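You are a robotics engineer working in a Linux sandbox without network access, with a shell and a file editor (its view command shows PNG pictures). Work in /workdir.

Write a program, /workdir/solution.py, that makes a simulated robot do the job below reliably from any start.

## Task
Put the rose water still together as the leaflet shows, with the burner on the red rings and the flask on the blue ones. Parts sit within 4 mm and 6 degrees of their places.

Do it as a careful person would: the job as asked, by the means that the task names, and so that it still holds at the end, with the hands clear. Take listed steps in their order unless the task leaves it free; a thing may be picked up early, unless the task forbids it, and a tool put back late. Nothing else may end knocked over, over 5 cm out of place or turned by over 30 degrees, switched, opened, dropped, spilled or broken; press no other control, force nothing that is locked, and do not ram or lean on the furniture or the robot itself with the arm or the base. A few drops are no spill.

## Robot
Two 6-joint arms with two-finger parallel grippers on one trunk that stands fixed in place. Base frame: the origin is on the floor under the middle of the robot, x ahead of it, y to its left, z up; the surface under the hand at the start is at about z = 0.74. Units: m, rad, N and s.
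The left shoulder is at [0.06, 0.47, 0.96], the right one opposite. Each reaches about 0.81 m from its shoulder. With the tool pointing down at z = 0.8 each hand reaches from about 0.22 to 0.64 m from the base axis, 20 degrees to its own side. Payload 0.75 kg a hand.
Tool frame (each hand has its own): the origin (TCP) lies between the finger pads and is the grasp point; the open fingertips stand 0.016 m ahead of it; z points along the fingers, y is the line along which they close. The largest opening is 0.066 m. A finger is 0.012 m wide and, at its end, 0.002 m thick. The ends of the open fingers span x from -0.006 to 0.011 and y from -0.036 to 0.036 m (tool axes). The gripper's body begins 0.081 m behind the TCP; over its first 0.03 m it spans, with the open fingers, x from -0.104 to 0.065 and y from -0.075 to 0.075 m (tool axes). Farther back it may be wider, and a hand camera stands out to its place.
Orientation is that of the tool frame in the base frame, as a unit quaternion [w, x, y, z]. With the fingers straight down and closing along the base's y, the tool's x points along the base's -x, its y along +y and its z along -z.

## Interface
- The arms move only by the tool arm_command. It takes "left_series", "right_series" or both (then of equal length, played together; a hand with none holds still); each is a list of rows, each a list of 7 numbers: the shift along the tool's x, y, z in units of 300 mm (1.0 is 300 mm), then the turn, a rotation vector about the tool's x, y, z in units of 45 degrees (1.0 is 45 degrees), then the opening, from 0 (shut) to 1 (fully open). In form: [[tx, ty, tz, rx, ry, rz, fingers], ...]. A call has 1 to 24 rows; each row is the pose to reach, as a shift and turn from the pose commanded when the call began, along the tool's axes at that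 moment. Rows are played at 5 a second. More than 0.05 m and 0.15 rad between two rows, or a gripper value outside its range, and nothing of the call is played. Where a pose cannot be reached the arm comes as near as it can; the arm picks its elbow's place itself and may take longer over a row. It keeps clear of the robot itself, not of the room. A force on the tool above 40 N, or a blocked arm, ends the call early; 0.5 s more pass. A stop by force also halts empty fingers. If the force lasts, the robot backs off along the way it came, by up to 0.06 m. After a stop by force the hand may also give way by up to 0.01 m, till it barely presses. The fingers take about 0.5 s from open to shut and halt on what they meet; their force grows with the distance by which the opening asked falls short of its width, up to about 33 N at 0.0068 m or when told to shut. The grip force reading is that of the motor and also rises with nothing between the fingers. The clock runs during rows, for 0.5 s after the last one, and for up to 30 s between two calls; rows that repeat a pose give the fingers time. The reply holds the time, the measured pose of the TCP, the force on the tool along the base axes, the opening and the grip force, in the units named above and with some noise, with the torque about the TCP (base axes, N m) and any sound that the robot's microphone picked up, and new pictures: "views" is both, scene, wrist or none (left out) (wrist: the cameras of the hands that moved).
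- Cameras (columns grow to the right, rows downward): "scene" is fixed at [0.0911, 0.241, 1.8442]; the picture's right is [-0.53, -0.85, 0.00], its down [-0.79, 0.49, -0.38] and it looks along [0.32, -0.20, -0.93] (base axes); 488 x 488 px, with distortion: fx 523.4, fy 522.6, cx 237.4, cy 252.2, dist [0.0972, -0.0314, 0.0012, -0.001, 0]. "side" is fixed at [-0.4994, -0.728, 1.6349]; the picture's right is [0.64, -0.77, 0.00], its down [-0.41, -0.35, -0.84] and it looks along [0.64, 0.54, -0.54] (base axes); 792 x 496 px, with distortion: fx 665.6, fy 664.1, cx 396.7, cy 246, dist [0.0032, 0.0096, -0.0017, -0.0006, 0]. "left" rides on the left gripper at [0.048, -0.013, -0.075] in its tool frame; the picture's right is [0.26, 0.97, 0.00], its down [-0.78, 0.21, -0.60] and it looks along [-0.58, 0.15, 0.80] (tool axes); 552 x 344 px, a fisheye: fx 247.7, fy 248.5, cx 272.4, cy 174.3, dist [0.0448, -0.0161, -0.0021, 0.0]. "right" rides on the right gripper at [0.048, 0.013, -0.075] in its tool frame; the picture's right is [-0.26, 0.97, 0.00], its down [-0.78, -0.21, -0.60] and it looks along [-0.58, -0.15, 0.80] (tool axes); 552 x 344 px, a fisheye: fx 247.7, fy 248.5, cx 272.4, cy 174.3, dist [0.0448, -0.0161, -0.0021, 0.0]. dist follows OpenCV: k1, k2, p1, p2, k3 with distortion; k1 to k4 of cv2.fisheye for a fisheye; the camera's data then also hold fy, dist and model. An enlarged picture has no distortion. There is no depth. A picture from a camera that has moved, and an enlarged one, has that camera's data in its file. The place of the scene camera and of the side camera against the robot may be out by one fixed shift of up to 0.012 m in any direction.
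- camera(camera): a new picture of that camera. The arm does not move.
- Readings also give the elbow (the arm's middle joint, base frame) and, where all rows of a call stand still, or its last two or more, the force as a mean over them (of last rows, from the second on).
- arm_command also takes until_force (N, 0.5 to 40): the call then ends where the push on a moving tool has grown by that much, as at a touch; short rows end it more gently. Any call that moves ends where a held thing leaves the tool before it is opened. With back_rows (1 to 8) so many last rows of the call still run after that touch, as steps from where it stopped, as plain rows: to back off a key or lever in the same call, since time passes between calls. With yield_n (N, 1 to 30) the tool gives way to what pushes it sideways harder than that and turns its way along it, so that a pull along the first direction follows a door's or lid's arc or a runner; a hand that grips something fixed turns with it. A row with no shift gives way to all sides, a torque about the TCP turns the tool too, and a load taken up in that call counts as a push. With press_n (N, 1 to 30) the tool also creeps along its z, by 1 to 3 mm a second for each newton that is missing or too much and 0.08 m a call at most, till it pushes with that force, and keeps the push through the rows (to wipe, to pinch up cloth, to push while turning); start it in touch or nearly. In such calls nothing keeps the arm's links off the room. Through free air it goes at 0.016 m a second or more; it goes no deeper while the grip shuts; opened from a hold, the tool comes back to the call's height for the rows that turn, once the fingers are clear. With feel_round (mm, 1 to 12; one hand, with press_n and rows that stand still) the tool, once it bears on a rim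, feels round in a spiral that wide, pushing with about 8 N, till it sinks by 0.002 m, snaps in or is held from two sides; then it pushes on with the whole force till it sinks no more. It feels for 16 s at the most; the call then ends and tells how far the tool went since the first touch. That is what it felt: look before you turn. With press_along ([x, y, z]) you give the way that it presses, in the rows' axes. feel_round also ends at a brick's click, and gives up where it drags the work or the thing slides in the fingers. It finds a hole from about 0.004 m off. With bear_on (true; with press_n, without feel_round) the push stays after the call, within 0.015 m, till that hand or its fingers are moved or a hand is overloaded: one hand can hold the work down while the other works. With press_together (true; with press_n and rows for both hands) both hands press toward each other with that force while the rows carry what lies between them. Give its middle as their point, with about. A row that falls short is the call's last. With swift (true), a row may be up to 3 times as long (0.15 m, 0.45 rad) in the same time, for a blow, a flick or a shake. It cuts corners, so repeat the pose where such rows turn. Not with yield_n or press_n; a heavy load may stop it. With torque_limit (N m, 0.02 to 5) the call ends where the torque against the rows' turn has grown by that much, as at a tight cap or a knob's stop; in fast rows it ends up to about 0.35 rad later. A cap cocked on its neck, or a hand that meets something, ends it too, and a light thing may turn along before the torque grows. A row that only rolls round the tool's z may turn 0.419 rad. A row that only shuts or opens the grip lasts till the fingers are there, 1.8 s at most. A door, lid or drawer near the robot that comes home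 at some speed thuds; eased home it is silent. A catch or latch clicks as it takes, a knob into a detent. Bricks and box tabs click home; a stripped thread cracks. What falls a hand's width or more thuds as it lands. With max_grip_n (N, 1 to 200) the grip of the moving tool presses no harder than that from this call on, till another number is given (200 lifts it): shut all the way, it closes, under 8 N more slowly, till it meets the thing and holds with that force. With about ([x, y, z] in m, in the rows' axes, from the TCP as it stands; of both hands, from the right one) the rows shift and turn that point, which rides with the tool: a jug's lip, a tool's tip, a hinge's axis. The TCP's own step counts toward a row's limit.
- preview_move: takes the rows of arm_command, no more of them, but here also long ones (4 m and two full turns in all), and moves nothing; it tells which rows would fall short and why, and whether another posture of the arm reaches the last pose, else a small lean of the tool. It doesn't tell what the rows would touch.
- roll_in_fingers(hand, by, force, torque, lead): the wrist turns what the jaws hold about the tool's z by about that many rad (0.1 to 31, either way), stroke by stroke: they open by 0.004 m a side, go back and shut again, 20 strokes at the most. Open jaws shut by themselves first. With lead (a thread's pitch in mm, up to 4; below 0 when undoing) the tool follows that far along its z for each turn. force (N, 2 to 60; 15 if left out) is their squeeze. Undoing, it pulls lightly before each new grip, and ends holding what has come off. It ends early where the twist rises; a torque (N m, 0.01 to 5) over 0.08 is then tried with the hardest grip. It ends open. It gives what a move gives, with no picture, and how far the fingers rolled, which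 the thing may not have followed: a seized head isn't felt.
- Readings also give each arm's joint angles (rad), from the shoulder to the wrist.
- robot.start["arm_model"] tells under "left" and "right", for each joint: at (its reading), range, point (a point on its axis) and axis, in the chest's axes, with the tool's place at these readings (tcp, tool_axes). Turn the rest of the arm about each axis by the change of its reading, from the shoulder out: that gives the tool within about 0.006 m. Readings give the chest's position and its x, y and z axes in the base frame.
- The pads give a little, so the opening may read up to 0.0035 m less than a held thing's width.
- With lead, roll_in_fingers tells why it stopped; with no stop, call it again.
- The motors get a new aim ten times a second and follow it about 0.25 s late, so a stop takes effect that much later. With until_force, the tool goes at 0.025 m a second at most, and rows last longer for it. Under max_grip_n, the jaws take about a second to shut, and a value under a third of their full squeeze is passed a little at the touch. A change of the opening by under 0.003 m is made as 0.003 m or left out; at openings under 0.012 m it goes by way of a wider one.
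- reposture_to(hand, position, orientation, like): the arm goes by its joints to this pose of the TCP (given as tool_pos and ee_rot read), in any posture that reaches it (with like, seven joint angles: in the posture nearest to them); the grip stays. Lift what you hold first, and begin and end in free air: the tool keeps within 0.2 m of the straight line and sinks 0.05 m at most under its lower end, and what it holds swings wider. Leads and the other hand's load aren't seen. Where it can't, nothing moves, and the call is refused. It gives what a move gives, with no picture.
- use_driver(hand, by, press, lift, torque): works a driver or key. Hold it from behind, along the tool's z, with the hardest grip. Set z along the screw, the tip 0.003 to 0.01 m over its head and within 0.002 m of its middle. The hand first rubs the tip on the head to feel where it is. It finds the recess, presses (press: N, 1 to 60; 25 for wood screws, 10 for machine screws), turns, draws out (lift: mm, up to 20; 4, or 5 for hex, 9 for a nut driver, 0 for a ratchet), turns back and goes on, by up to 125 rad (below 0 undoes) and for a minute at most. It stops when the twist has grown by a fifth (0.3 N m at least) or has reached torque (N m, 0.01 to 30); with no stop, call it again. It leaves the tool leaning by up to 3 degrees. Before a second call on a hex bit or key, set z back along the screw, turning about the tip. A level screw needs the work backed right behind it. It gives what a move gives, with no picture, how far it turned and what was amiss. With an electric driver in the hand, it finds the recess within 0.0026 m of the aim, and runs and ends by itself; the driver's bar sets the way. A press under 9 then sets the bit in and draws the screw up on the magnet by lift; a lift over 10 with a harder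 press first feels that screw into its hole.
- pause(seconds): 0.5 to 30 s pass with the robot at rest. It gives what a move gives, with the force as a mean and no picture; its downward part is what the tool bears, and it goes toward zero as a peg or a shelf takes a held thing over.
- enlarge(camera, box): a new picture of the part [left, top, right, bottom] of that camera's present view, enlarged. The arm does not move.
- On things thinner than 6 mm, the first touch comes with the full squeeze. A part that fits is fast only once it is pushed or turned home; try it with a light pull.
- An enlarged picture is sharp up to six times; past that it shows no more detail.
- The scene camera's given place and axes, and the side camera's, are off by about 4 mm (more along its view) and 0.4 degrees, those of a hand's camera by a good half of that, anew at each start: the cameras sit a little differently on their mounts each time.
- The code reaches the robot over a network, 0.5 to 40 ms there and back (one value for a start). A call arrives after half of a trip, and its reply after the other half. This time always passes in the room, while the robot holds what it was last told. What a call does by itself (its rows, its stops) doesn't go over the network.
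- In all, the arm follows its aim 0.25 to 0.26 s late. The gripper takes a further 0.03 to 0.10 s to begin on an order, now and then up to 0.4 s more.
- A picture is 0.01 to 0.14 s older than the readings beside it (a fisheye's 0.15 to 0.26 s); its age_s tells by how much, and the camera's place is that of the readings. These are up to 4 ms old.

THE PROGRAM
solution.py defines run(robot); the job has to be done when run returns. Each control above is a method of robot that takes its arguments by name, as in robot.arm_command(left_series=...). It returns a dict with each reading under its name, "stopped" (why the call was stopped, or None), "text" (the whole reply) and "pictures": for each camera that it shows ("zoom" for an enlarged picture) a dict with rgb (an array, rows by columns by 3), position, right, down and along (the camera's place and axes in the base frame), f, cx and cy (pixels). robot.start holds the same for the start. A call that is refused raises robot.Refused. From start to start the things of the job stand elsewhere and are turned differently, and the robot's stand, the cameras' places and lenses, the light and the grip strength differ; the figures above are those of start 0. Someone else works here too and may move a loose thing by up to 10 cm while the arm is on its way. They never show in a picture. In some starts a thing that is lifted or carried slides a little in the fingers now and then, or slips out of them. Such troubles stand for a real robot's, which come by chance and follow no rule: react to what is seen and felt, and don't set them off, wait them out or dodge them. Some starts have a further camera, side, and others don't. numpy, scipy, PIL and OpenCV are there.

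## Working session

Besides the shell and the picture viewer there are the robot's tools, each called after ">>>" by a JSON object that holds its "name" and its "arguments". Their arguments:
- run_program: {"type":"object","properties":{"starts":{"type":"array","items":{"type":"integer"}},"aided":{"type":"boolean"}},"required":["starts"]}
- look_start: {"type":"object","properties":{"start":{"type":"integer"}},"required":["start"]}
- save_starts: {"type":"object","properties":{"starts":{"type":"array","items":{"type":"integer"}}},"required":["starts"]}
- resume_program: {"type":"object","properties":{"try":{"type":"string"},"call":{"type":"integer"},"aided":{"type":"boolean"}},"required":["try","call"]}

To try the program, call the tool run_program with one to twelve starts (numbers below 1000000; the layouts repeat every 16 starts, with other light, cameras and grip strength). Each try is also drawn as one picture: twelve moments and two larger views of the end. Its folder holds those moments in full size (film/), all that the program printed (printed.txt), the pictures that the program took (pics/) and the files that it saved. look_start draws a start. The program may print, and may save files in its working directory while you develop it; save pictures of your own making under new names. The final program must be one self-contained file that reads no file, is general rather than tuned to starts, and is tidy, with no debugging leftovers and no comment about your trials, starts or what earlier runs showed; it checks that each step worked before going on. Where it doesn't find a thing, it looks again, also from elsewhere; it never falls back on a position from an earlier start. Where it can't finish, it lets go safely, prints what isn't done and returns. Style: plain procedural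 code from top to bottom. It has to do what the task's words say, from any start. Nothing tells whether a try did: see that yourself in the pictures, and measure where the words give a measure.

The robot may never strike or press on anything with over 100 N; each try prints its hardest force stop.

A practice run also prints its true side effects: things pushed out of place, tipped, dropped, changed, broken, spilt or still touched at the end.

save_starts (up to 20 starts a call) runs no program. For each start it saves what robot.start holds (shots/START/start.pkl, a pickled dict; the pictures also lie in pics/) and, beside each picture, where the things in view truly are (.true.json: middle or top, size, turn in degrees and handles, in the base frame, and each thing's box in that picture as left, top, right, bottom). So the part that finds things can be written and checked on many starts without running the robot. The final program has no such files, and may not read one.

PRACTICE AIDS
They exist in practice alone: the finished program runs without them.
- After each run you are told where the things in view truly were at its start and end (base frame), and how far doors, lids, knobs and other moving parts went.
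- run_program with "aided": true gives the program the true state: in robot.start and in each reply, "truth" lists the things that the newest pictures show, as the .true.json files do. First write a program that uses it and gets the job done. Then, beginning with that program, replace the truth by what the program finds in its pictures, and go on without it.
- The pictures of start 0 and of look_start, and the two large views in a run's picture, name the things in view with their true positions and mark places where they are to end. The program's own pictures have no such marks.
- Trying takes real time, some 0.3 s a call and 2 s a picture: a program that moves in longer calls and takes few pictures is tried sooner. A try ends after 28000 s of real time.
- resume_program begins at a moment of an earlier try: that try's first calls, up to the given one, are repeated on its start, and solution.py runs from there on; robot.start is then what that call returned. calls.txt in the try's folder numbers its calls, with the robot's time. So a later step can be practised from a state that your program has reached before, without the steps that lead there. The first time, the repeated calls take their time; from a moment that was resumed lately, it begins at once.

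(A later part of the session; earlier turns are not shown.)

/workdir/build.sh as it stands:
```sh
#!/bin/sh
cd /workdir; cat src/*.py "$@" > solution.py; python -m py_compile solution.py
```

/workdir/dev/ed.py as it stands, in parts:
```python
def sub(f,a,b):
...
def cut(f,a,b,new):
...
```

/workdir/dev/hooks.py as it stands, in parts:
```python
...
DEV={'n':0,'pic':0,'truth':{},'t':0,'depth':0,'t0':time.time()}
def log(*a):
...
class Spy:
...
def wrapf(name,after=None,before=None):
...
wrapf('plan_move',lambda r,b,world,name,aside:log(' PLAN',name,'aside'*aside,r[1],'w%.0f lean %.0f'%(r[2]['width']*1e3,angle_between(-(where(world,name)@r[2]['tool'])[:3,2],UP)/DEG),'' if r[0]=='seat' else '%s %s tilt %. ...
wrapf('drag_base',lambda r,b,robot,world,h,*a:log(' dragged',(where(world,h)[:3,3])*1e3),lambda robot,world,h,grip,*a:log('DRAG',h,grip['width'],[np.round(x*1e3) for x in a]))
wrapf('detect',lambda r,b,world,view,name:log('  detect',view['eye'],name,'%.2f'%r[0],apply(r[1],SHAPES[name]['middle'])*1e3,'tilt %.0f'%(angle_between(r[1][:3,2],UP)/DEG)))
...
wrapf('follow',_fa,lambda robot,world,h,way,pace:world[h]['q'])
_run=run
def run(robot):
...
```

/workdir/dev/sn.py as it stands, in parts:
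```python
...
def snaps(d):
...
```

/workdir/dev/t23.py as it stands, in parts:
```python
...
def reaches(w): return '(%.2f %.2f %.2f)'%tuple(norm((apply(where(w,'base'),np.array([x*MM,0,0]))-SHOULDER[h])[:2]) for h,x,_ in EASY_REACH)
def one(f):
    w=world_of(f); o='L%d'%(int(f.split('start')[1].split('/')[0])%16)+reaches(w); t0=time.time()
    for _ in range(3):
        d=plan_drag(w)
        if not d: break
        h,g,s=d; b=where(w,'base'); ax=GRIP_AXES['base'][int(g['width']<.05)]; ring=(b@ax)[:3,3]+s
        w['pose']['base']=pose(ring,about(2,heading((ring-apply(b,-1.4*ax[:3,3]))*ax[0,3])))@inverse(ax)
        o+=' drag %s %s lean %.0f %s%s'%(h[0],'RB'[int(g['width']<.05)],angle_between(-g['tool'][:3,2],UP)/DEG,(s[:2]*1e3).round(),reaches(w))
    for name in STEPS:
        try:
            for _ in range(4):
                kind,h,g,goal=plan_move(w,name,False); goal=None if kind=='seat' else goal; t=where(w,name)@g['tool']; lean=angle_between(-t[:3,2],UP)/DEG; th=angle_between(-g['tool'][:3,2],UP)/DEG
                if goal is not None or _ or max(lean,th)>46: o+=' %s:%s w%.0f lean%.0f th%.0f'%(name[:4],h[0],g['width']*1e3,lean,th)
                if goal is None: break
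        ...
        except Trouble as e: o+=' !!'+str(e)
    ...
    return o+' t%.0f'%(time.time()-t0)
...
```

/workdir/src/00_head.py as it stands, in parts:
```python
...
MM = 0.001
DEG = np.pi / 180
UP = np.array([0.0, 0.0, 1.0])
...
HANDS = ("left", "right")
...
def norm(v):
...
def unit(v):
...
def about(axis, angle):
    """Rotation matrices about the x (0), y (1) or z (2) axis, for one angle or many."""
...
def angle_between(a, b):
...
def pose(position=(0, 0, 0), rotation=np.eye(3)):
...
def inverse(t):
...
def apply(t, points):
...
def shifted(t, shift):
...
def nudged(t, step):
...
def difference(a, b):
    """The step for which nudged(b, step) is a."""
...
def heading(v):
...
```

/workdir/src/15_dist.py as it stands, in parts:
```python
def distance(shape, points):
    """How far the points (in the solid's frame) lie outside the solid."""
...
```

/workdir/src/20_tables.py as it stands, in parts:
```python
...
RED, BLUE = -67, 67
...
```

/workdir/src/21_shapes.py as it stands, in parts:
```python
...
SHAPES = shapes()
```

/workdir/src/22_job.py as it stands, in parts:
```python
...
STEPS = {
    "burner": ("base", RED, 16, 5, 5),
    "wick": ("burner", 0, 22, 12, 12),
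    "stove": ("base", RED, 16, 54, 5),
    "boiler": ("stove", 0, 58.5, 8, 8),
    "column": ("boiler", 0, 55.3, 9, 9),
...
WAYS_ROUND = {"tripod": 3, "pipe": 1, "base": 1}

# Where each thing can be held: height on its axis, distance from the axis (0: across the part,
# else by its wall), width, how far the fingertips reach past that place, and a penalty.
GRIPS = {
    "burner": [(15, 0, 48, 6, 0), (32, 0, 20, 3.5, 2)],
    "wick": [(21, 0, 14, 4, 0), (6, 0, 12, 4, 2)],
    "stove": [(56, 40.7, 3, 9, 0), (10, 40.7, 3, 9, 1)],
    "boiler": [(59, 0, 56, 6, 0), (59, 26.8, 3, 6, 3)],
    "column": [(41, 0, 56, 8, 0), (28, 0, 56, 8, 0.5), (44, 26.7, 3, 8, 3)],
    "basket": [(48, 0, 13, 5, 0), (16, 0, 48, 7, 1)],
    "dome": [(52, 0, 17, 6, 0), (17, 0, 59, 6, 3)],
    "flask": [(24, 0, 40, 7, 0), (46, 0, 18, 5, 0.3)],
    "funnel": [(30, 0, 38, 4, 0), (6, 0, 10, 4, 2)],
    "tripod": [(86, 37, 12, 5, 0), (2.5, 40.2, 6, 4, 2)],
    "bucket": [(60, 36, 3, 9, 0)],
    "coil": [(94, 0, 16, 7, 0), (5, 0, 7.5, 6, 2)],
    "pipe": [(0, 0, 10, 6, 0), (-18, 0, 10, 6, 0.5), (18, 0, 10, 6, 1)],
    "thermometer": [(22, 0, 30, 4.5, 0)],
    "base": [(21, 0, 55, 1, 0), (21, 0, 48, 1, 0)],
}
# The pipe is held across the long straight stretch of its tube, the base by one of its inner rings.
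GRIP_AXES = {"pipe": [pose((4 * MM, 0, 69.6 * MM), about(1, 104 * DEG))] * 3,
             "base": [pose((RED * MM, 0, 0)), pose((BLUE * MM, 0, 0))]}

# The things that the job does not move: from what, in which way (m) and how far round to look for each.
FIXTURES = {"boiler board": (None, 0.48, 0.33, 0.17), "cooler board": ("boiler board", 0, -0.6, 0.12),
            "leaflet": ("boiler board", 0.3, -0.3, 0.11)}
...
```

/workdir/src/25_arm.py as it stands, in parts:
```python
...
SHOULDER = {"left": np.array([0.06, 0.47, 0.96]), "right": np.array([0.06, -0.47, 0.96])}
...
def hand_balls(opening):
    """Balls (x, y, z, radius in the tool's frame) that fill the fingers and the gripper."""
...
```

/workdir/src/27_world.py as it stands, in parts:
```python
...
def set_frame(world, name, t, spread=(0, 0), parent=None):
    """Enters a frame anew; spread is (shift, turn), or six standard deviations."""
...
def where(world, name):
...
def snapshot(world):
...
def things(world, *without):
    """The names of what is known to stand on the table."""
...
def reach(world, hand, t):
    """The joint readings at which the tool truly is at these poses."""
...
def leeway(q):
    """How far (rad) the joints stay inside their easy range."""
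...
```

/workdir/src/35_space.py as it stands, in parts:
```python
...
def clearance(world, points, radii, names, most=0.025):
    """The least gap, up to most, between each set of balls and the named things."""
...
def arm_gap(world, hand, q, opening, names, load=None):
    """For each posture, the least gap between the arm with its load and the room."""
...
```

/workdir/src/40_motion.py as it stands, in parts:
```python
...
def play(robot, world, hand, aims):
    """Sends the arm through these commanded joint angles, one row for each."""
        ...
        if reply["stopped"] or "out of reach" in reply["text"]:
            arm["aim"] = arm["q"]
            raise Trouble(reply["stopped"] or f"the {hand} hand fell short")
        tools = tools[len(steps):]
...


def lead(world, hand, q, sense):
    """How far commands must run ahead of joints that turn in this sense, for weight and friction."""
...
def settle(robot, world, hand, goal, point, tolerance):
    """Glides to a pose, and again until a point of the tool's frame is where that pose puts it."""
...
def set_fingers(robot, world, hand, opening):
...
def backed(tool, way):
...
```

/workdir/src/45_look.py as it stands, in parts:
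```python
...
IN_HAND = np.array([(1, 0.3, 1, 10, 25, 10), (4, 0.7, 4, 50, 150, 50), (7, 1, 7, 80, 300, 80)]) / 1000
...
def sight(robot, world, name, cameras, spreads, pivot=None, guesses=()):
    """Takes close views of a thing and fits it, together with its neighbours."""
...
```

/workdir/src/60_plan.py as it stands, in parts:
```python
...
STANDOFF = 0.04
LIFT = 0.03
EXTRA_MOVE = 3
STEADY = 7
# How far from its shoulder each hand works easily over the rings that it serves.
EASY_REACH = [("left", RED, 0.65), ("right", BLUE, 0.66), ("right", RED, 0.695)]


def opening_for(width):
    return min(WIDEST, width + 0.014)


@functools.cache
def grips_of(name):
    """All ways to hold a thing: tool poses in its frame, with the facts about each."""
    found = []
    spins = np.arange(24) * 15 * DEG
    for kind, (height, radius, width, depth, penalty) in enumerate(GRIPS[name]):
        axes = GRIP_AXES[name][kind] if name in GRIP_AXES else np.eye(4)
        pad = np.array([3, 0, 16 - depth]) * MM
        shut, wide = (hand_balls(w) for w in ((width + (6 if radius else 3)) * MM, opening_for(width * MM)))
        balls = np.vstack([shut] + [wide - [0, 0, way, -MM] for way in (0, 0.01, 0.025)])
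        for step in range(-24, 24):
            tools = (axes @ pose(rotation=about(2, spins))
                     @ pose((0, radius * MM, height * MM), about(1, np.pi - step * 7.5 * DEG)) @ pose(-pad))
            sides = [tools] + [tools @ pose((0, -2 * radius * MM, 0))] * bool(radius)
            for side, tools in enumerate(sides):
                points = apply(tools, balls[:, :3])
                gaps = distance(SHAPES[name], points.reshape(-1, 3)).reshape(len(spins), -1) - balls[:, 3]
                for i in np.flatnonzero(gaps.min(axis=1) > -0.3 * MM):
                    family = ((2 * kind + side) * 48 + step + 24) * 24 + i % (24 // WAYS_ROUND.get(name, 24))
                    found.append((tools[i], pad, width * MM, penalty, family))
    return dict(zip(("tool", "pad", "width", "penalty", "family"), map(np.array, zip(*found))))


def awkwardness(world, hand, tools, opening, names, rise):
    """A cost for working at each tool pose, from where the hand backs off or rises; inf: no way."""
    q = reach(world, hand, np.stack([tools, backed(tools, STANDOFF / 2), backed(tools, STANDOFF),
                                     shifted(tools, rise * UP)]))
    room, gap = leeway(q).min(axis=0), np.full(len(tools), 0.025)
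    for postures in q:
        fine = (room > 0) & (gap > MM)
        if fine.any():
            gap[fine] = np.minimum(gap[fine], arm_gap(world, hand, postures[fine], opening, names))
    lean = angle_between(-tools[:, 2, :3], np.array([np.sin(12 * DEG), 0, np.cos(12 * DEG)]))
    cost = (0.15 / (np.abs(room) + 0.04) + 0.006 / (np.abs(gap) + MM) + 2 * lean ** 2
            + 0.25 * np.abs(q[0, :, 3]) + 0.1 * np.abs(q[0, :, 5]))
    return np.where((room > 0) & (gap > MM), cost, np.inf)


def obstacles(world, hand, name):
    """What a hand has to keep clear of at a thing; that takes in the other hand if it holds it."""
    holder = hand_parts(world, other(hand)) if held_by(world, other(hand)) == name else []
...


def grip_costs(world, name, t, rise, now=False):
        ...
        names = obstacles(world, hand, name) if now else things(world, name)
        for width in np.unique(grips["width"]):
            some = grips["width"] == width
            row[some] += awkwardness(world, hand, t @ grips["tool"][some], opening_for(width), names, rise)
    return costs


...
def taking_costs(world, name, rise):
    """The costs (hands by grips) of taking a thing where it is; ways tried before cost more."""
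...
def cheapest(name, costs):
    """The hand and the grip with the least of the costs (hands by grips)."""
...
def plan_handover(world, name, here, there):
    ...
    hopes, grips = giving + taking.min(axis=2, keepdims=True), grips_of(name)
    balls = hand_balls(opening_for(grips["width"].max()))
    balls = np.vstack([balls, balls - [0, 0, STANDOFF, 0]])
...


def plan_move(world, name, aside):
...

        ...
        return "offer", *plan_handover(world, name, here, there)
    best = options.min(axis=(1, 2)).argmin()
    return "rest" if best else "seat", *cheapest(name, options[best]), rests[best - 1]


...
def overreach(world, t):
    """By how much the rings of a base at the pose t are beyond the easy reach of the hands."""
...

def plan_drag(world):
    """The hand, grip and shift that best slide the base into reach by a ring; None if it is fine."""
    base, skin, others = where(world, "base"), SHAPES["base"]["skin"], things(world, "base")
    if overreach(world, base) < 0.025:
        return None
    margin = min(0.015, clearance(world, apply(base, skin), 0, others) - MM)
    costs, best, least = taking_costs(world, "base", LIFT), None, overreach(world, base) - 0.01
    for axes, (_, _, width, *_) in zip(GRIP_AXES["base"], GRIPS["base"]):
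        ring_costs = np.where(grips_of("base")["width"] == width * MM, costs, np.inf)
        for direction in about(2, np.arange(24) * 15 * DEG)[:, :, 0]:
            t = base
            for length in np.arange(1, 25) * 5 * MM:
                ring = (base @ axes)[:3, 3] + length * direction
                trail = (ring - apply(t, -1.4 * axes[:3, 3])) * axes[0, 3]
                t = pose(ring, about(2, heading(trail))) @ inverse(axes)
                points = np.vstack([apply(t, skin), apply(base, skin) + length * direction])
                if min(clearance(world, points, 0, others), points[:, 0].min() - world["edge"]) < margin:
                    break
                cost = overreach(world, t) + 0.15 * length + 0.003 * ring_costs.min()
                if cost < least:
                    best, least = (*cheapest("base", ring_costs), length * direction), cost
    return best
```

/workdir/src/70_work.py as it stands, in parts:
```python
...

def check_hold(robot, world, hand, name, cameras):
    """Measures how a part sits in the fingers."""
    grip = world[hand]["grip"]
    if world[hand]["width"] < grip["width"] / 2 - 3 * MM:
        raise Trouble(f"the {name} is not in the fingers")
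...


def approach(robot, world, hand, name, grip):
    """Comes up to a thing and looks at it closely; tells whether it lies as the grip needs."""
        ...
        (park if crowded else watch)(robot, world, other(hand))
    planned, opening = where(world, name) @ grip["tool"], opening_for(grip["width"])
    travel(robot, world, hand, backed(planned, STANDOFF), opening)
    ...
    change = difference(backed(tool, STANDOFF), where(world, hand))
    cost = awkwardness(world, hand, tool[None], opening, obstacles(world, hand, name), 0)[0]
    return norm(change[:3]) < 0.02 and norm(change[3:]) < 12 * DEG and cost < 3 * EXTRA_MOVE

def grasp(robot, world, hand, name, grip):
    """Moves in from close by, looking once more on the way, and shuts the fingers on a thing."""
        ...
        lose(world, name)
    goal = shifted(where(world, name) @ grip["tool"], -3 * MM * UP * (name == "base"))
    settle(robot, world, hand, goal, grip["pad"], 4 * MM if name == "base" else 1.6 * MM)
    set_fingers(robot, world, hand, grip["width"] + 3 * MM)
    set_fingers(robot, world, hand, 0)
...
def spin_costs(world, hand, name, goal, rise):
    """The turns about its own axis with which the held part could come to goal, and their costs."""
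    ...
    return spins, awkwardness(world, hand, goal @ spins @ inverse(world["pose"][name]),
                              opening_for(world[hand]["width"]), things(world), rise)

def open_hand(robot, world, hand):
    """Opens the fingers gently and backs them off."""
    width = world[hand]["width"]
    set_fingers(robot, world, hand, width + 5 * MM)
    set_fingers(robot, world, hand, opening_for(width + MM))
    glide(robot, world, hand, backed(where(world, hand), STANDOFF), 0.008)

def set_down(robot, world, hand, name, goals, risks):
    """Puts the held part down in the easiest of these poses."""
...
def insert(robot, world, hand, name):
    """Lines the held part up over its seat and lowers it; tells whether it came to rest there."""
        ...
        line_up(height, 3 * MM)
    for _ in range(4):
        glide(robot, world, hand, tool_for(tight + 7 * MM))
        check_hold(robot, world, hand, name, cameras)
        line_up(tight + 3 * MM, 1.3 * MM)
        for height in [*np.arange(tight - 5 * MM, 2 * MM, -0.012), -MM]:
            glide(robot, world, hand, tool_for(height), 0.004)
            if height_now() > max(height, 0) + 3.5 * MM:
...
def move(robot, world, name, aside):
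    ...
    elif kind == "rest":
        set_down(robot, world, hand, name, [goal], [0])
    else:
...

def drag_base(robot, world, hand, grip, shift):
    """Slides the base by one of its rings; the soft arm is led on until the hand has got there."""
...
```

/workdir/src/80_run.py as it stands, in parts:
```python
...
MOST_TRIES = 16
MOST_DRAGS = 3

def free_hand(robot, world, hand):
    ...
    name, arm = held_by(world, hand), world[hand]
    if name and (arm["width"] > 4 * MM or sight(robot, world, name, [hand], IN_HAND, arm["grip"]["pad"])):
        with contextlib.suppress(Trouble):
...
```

View /workdir/v/a.png

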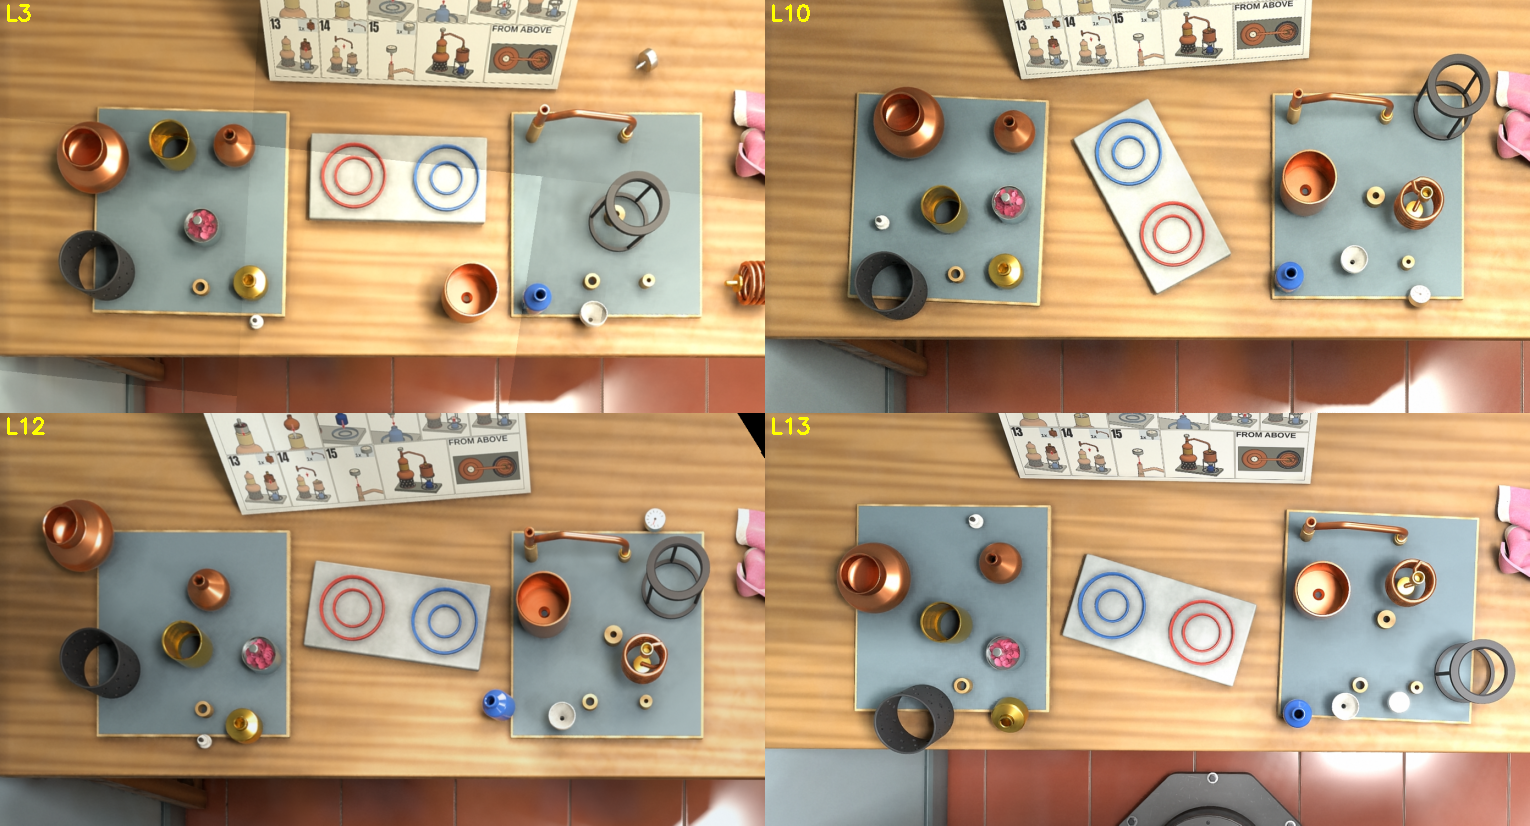

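```bash
cd /workdir
grep -h "  width" runs/02[23]_*/log.txt | awk '{k=$6; a[k]=a[k]" "$4} END{for(k in a) print k":"a[k]}' | sort -n | cut -c1-200; grep -h -A3 "left the tool" runs/023_*/log.txt | cut -c1-150 | head -30; python - <<'E'
import sys; sys.path.insert(0,'dev')
from sn import *
for d in ('023_start1','023_start10','023_start2','023_start5','023_start4','023_start3'):
    L=open(f'runs/{d}/log.txt').read().split('\n'); ns=[int(l.split()[0]) for l in L if 'left the tool' in l and 'TEXT' in l]
    for s in snaps('runs/'+d):
        if any(n<s['n']<n+4 for n in ns): print(d,s['n'],s['kind'],[s['world'][h]['width'] for h in HANDS])
E
```

```text
3: 2.3 3.0 2.3 2.7 2.8 2.5 1.4 2.4 2.3 2.7 2.8 2.8 3.6 4.0 4.0 4.4 4.2 3.2 4.0 3.0 3.9 2.9 3.2 2.9 2.6 2.7 3.9 2.6 1.9
8: 7.1
10: 8.7 8.7 8.7 8.6 8.6 8.7 10.1 8.9 8.6 8.6 8.9 8.6
12: 11.8 10.8 11.5 10.8 11.8 12.8 11.8 11.6 10.3 11.8 12.2 11.5
13: 11.8 11.6 11.5 11.5 11.4 11.6 11.9 11.5 11.7 11.9 11.5
14: 12.5 12.6 12.6 12.2 12.5 12.6 12.9 12.6 12.6 12.8 18.5
16: 16.3 16.3 16.2 16.1 16.3 16.3 16.0 16.3 16.5 16.3
17: 16.0 15.9 16.0 16.1 16.0 16.0 16.1 16.0 15.8 16.1 15.8
18: 17.1 17.2 17.1 17.3 17.1 17.2 17.6 17.0 17.3 17.6 17.0
30: 28.5 28.5 28.6 28.6 28.6 28.7 28.6
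38: 36.1 36.0 36.4 37.0 36.1 36.4 36.4 36.6 37.0 37.0 36.6 36.0
40: 38.8 38.2 38.0
48: 46.7 47.1 46.8 46.8 47.1 47.2 46.6 47.7 47.8 47.7 46.7 47.0 46.7 46.7 46.8
55: 54.8 55.7
56: 55.5 55.1 55.2 55.1 55.2 55.2 54.7 55.2 54.7 54.3 55.2 55.2 55.6 55.2 55.0 54.8 55.7 55.0 55.1 54.5 55.2 54.2
432 p196 TEXT ['stopped in row 6 (right hand): the held thing left the tool; the commanded pose is now the measured one']
432 p196 TROUBLE in play stopped in row 6 (right hand): the held thing left the tool; the commanded pose is now the measured one
432 p196  free_hand left
433 p196  free_hand right
435 p197   NOTSEEN pipe r0.20/44 d [0. 0. 0.] [0. 0. 0.] hands 0.0 0.0  err [-42.9  34.7 155.5] tilt 2/91
--
34 p20 TEXT ['stopped in row 5 (left hand): the held thing left the tool; the commanded pose is now the measured one']
34 p20 TROUBLE in play stopped in row 5 (left hand): the held thing left the tool; the commanded pose is now the measured one
34 p20  free_hand left
35 p20  open_hand left
38 p20    glide [ 2.7 -3.3 13.1] F [11.8, -9.9, -6.6]
--
74 p40 TEXT ['stopped in row 5 (left hand): the held thing left the tool; the commanded pose is now the measured one']
74 p40 TROUBLE in play stopped in row 5 (left hand): the held thing left the tool; the commanded pose is now the measured one
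74 p40  free_hand left
75 p40  open_hand left
78 p40    glide [ 2.7 -2.8 12.4] F [11.0, -11.8, -5.7]
--
295 p140 TEXT ['stopped in row 14 (right hand): the held thing left the tool; the commanded pose is now the measured one']
295 p140 TROUBLE in play stopped in row 14 (right hand): the held thing left the tool; the commanded pose is now the measured one
295 p140  free_hand left
296 p140  free_hand right
298 p141   see flask r0.42/41 d [-17.8   0.    3.4] [  0.7 -16.9  -0.1] hands 0.0 0.8  err [39.6 -8.9 33.2] tilt 16/40
023_start1 435 confirm [0.0661, 0.0]
023_start1 435 route [0.0661, 0.0]
023_start3 298 confirm [0.0659, 0.0]
```

```bash
cd /workdir && cp -r src /tmp/src_023 && python - <<'E'
import sys; sys.path.insert(0,'dev')
from ed import *
f='src/22_job.py'
cut(f,'# Where each thing can be held','# The things that the job does not move','''# Where each thing can be held: height on its axis, distance from the axis (0: across the part,
# else by its wall), width, how much wider to open, how far the fingertips reach past that place,
# and a penalty.
GRIPS = {
    "burner": [(15, 0, 48, 14, 6, 0), (32, 0, 20, 14, 3.5, 2)],
    "wick": [(21, 0, 14, 14, 4, 0), (6, 0, 12, 14, 4, 2), (20, 0, 14, 9, 2.5, 3)],
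    "stove": [(56, 40.7, 3, 14, 9, 0), (10, 40.7, 3, 14, 9, 1), (61, 40.7, 3, 9, 4, 3), (5, 40.7, 3, 9, 4, 3)],
    "boiler": [(59, 0, 56, 10, 6, 0), (59, 26.8, 3, 14, 6, 3)],
    "column": [(41, 0, 56, 10, 8, 0), (28, 0, 56, 10, 8, 0.5), (44, 26.7, 3, 14, 8, 3)],
    "basket": [(48, 0, 13, 14, 5, 0), (16, 0, 48, 14, 7, 1)],
    "dome": [(52, 0, 17, 14, 6, 0), (17, 0, 59, 7, 6, 3)],
    "flask": [(24, 0, 40, 14, 7, 0), (46, 0, 18, 14, 5, 0.3), (22, 0, 40, 9, 4, 3)],
    "funnel": [(30, 0, 38, 14, 4, 0), (6, 0, 10, 14, 4, 2), (30, 0, 38, 9, 3, 3)],
    "tripod": [(86, 37, 12, 14, 5, 0), (2.5, 40.2, 6, 14, 4, 2)],
    "bucket": [(60, 36, 3, 14, 9, 0), (64, 36, 3, 9, 4, 3), (3, 0, 56, 10, 3, 3)],
    "coil": [(94, 0, 16, 14, 7, 0), (5, 0, 7.5, 14, 6, 2)],
    "pipe": [(0, 0, 10, 14, 6, 0), (-18, 0, 10, 14, 6, 0.5), (18, 0, 10, 14, 6, 1), (-12, 0, 10, 9, 3, 3)],
    "thermometer": [(22, 0, 30, 14, 4.5, 0), (22, 0, 30, 8, 2.5, 3)],
    "base": [(21, 0, 55, 11, 1, 0), (21, 0, 48, 14, 1, 0)],
}
# The pipe is held across the long straight stretch of its tube, the base by one of its inner rings.
GRIP_AXES = {"pipe": [pose((4 * MM, 0, 69.6 * MM), about(1, 104 * DEG))] * 4,
             "base": [pose((RED * MM, 0, 0)), pose((BLUE * MM, 0, 0))]}

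''')
f='src/60_plan.py'
cut(f,'def opening_for','@functools.cache','')
cut(f,'@functools.cache\ndef grips_of','def obstacles','''@functools.cache
def grips_of(name):
    """All ways to hold a thing: tool poses in its frame, with the facts about each."""
    found = []
    spins = np.arange(24) * 15 * DEG
    for kind, (*sizes, penalty) in enumerate(GRIPS[name]):
        height, radius, width, slack, depth = np.array(sizes) * MM
        axes = GRIP_AXES[name][kind] if name in GRIP_AXES else np.eye(4)
        pad = np.array([3 * MM, 0, 0.016 - depth])
        shut, wide = hand_balls(width + (6 if radius else 3) * MM), hand_balls(width + slack)
        balls = np.vstack([shut] + [wide - [0, 0, way, -MM] for way in (0, 0.01, 0.025)])
        for step in range(48):
            tools = (axes @ pose(rotation=about(2, spins))
                     @ pose((0, radius, height), about(1, -step * 7.5 * DEG)) @ pose(-pad))
            sides = [tools] + [tools @ pose((0, -2 * radius, 0))] * bool(radius)
            for side, tools in enumerate(sides):
                points = apply(tools, balls[:, :3]).reshape(-1, 3)
                gaps = distance(SHAPES[name], points).reshape(len(spins), -1) - balls[:, 3]
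                for i in np.flatnonzero(gaps.min(axis=1) > -0.3 * MM):
                    family = ((2 * kind + side) * 48 + step) * 24 + i % (24 // WAYS_ROUND.get(name, 24))
                    found.append((tools[i], pad, width, width + slack, penalty, family))
    facts = ("tool", "pad", "width", "opening", "penalty", "family")
    return dict(zip(facts, map(np.array, zip(*found))))


def awkwardness(world, hand, tools, opening, names, rise, daring=False):
    """A cost for working at each tool pose, from where the hand backs off or rises; inf: no way.

    Plans keep a little reach and room in reserve, which a daring hand uses up.
    """
    q = reach(world, hand, np.stack([tools, backed(tools, STANDOFF / 2), backed(tools, STANDOFF),
                                     shifted(tools, rise * UP)]))
    room, gap = leeway(q).min(axis=0) + 0.06 * daring, np.full(len(tools), 0.025)
    for postures in q:
        fine = (room > 0) & (gap > MM)
        if fine.any():
            gaps = arm_gap(world, hand, postures[fine], opening, names)
            gap[fine] = np.minimum(gap[fine], gaps + 2 * MM * daring)
    lean = angle_between(-tools[:, 2, :3], about(1, 12 * DEG) @ UP)
    cost = (0.15 / (np.abs(room) + 0.04) + 0.006 / (np.abs(gap) + MM) + 2 * lean ** 2
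            + 0.25 * np.abs(q[0, :, 3]) + 0.1 * np.abs(q[0, :, 5]))
    return np.where((room > 0) & (gap > MM), cost, np.inf)


''')
sub(f,'''        for width in np.unique(grips["width"]):
            some = grips["width"] == width
            row[some] += awkwardness(world, hand, t @ grips["tool"][some], opening_for(width), names, rise)''','''        for opening in np.unique(grips["opening"]):
            some = grips["opening"] == opening
            row[some] += awkwardness(world, hand, t @ grips["tool"][some], opening, names, rise)''')
sub(f,'hand_balls(opening_for(grips["width"].max()))','hand_balls(grips["opening"].max())')
sub(f,'''    best = options.min(axis=(1, 2)).argmin()
    return "rest" if best else "seat", *cheapest(name, options[best]), rests[best - 1]''','''    best = options.min(axis=(1, 2)).argmin()
    return "rest" if best else "seat", *cheapest(name, options[best]), (rests, onward)''')
cut(f,'def plan_drag',None,'''def plan_drag(world):
    """The hand, grip and way (poses) that best slide the base into reach; None if it is fine.

    The base is pulled by a ring, along the line in which the fingers close, and trails behind it.
    """
    base, skin, others = where(world, "base"), SHAPES["base"]["skin"], things(world, "base")
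    if overreach(world, base) < 0.025:
        return None
    margin = min(0.012, clearance(world, apply(base, skin), 0, others) - MM)
    grips, costs = grips_of("base"), taking_costs(world, "base", LIFT)
    lengths = np.arange(25) * 5 * MM
    best, least = None, overreach(world, base) - 0.005
    for axes, (_, _, width, *_) in zip(GRIP_AXES["base"], GRIPS["base"]):
        for direction in about(2, np.arange(24) * 15 * DEG)[:, :, 0]:
            square = np.abs((base @ grips["tool"])[:, :3, 1] @ direction) > 0.97
            fitting = np.where(square & (grips["width"] == width * MM), costs, np.inf)
            if np.isinf(fitting.min()):
                continue
            hand, grip = cheapest("base", fitting)
            way = [base]
            for ring in (base @ axes)[:3, 3] + np.outer(lengths[1:], direction):
                trail = (ring - apply(way[-1], -TRAIL * axes[:3, 3])) * axes[0, 3]
                way.append(pose(ring, about(2, heading(trail))) @ inverse(axes))
            way = np.array(way)
            points = apply(way, skin)
            gaps = np.minimum(clearance(world, points, 0, others), points[..., 0].min(axis=1) - world["edge"])
            effort = awkwardness(world, hand, way @ grip["tool"], grip["opening"], others, 0)
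            sideways = abs(np.cross(unit(ring - SHOULDER[hand]), direction)[2])
            for i in np.flatnonzero(np.cumprod((gaps > margin) & np.isfinite(effort))):
                cost = (overreach(world, way[i]) + (0.1 + 0.15 * sideways) * lengths[i]
                        + 0.0015 * (fitting.min() + effort[i]))
                if cost < least:
                    best, least = (hand, grip, way[:i + 1]), cost
    return best


''')
sub(f,'STEADY = 7\n','STEADY = 7\n# The base turns about a point this many times as far from its middle as the ring that is pulled.\nTRAIL = 2.6\n')

f='src/70_work.py'
sub(f,'''    if world[hand]["width"] < grip["width"] / 2 - 3 * MM:''','''    if world[hand]["width"] < EMPTY:''')
sub(f,'def check_hold','EMPTY = 0.7 * MM\n\n\ndef check_hold')
sub(f,'opening_for(grip["width"])','grip["opening"]')
sub(f,'obstacles(world, hand, name), 0)[0]','obstacles(world, hand, name), 0, True)[0]')
sub(f,'''                              opening_for(world[hand]["width"]), things(world), rise)''','''                              world[hand]["grip"]["opening"], things(world), rise, True)''')
sub(f,'''    width = world[hand]["width"]
    set_fingers(robot, world, hand, width + 5 * MM)
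    set_fingers(robot, world, hand, opening_for(width + MM))
''','''    width, grip = world[hand]["width"], world[hand]["grip"]
    set_fingers(robot, world, hand, width + 5 * MM)
    set_fingers(robot, world, hand, width + MM + grip["opening"] - grip["width"])
''')
sub(f,'set_down(robot, world, hand, name, [goal], [0])','set_down(robot, world, hand, name, *goal)')
sub(f,'''    goal = shifted(where(world, name) @ grip["tool"], -3 * MM * UP * (name == "base"))
    settle(robot, world, hand, goal, grip["pad"], 4 * MM if name == "base" else 1.6 * MM)
''','''    goal, tolerance = where(world, name) @ grip["tool"], np.full(3, 1.6 * MM)
    if name == "base":
        goal, tolerance = shifted(goal, -3 * MM * UP), tolerance * [3, 3, 8]
    settle(robot, world, hand, goal, grip["pad"], tolerance)
''')
cut(f,'def drag_base',None,'''def drag_base(robot, world, hand, grip, way):
    """Slides the base along a way by one of its rings; the soft arm is led by what it lags."""
    if not approach(robot, world, hand, "base", grip):
        return
    grasp(robot, world, hand, "base", grip)
    world["lost"].add("base")
    arm, lag = world[hand], np.array([0, 0, -4 * MM, 0, 0, 0])
    tools = way @ inverse(way[0]) @ where(world, hand)
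    sense = np.clip((reach(world, hand, tools[-1]) - arm["q"]) / 0.02, -1, 1)
    for tool in [*tools[3::3], *[tools[-1]] * 5]:
        q = reach(world, hand, nudged(tool, lag))
        play(robot, world, hand, np.linspace(arm["aim"], q + lead(world, hand, q, sense), 7)[1:])
        lag += 0.7 * difference(tool, where(world, hand))
        if norm(difference(tools[-1], where(world, hand))[:3]) < 6 * MM:
            break
    q = arm["q"]
    play(robot, world, hand, np.linspace(arm["aim"], q + lead(world, hand, q, 0), 8))
    open_hand(robot, world, hand)


''')
f='src/40_motion.py'
sub(f,'''            arm["aim"] = arm["q"]
''','''            arm["aim"] = arm["q"] + lead(world, hand, arm["q"], 0)
''')
f='src/80_run.py'
sub(f,'''    if name and (arm["width"] > 4 * MM or sight(robot, world, name, [hand], IN_HAND, arm["grip"]["pad"])):''','''    if name and arm["width"] > EMPTY:''')
sub(f,'MOST_DRAGS = 3','MOST_DRAGS = 4')
f='dev/hooks.py'
sub(f,"log('DRAG',h,grip['width'],[np.round(x*1e3) for x in a])","log('DRAG',h,grip['width'],difference(a[0][-1]@grip['tool'],a[0][0]@grip['tool'])*1e3)")
sub(f,"_run=run","wrapf('play',lambda r,b,robot,world,h,aims:'base' in world['lost'] and not world[h]['opening'] and log('   pull',where(world,h)[:3,3]*1e3,'lead',(world[h]['aim']-world[h]['q'])*1e3,'F',DEV['last'][h+'_force'],'w %.1f'%(world[h]['width']*1e3)))\n_run=run")
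f='dev/t23.py'
cut(f,'    for _ in range(3):\n        d=plan','    for name in STEPS:','''    for _ in range(4):
        d=plan_drag(w)
        if not d: break
        h,g,way=d; w['pose']['base']=way[-1]; s=difference(way[-1]@g['tool'],way[0]@g['tool'])
        o+=' drag %s %s lean %.0f %s %.0f%s'%(h[0],'RB'[int(g['width']<.05)],angle_between(-g['tool'][:3,2],UP)/DEG,(s[:2]*1e3).round(),s[5]/DEG,reaches(w))
''')
sub(f,"goal=None if kind=='seat' else goal;","goal=None if kind=='seat' else goal if kind=='offer' else rest_for(w,h,name,g,*goal);")
sub(f,"def one(f):",'''def rest_for(w,h,name,g,goals,risks):
    w={**w,**snapshot(w)}; set_frame(w,name,inverse(g['tool']),parent=h); w[h]['grip']=g
    options=[spin_costs(w,h,name,goal,LIFT) for goal in goals]; costs=np.array([c+r for (_,c),r in zip(options,risks)]); i,j=np.unravel_index(costs.argmin(),costs.shape)
    assert np.isfinite(costs.min()); return goals[i]@options[i][0][j]
def one(f):''')
E
grep -n "opening_for" src/*.py; time python dev/t23.py | tail -12
```

```text
L3(0.59 0.66 0.76) drag l R lean 15 [-90.  -0.] 21(0.52 0.63 0.70) coil:r w16 lean39 th52 ther:r w30 lean23 th97 t20
L4(0.53 0.69 0.59) drag l B lean 22 [-17. -30.] -6(0.53 0.66 0.57) flas:l w40 lean20 th97>[0.44 0.32] t90rest flas:l w18 lean38 th52 t17
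L5(0.56 0.60 0.71) wick:l w14 lean10 th75>[0.54 0.27] t70rest wick:l w14 lean33 th38 coil:r w16 lean38 th52 ther:r w30 lean47 th52 t9
L7(0.51 0.65 0.72) drag l R lean 7 [-38. -10.] 9(0.49 0.64 0.69) ther:r w30 lean46 th52 t5
L9(0.53 0.60 0.70) flas:r w40 lean23 th68 coil:r w16 lean41 th52 ther:r w30 lean51 th52 t4
L10(0.61 0.77 0.64) drag l B lean 30 [-44. -77.] -13(0.61 0.68 0.57) t4
L12(0.60 0.63 0.74) drag l R lean 22 [-49. -13.] 11(0.57 0.60 0.70) ther:r w30 lean21 th0>[ 0.48 -0.21] t51rest ther:r w30 lean1 th52 t15
L13(0.66 0.75 0.63) drag l B lean 22 [-121.   -1.] 28(0.63 0.68 0.59) pipe:r w10 lean14 th15>[ 0.46 -0.14] t0offer0.86 yaw 90 pipe:l w10 lean53 th53 t33
L14(0.61 0.66 0.73) drag l R lean 22 [-17. -30.] -8(0.61 0.64 0.69) pipe:r w10 lean58 th61 t11
L0(0.58 0.63 0.73) drag l R lean 15 [-70.  -0.] 17(0.52 0.61 0.69) t15
L1(0.51 0.59 0.70) flas:r w40 lean13 th97>[0.29 0.01] t90rest flas:r w40 lean30 th60 ther:r w30 lean42 th52 t12
L2(0.68 0.55 0.65) drag r R lean 30 [-15.  26.] 7(0.65 0.55 0.66) coil:r w8 lean6 th90>[ 0.4  -0.14] t90rest coil:r w16 lean38 th52 t12
real	1m22.080s
user	2m34.238s
sys	0m2.145s
```

```bash
cd /workdir && cat > dev/only_drag.py <<'E'

def move(*a,**k): raise RuntimeError('drag only')
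def run(robot):
    try: _run(Spy(robot))
    except RuntimeError: print('calls',DEV['n'])
E
./build.sh dev/hooks.py dev/only_drag.py
```

```text
(no output)
```

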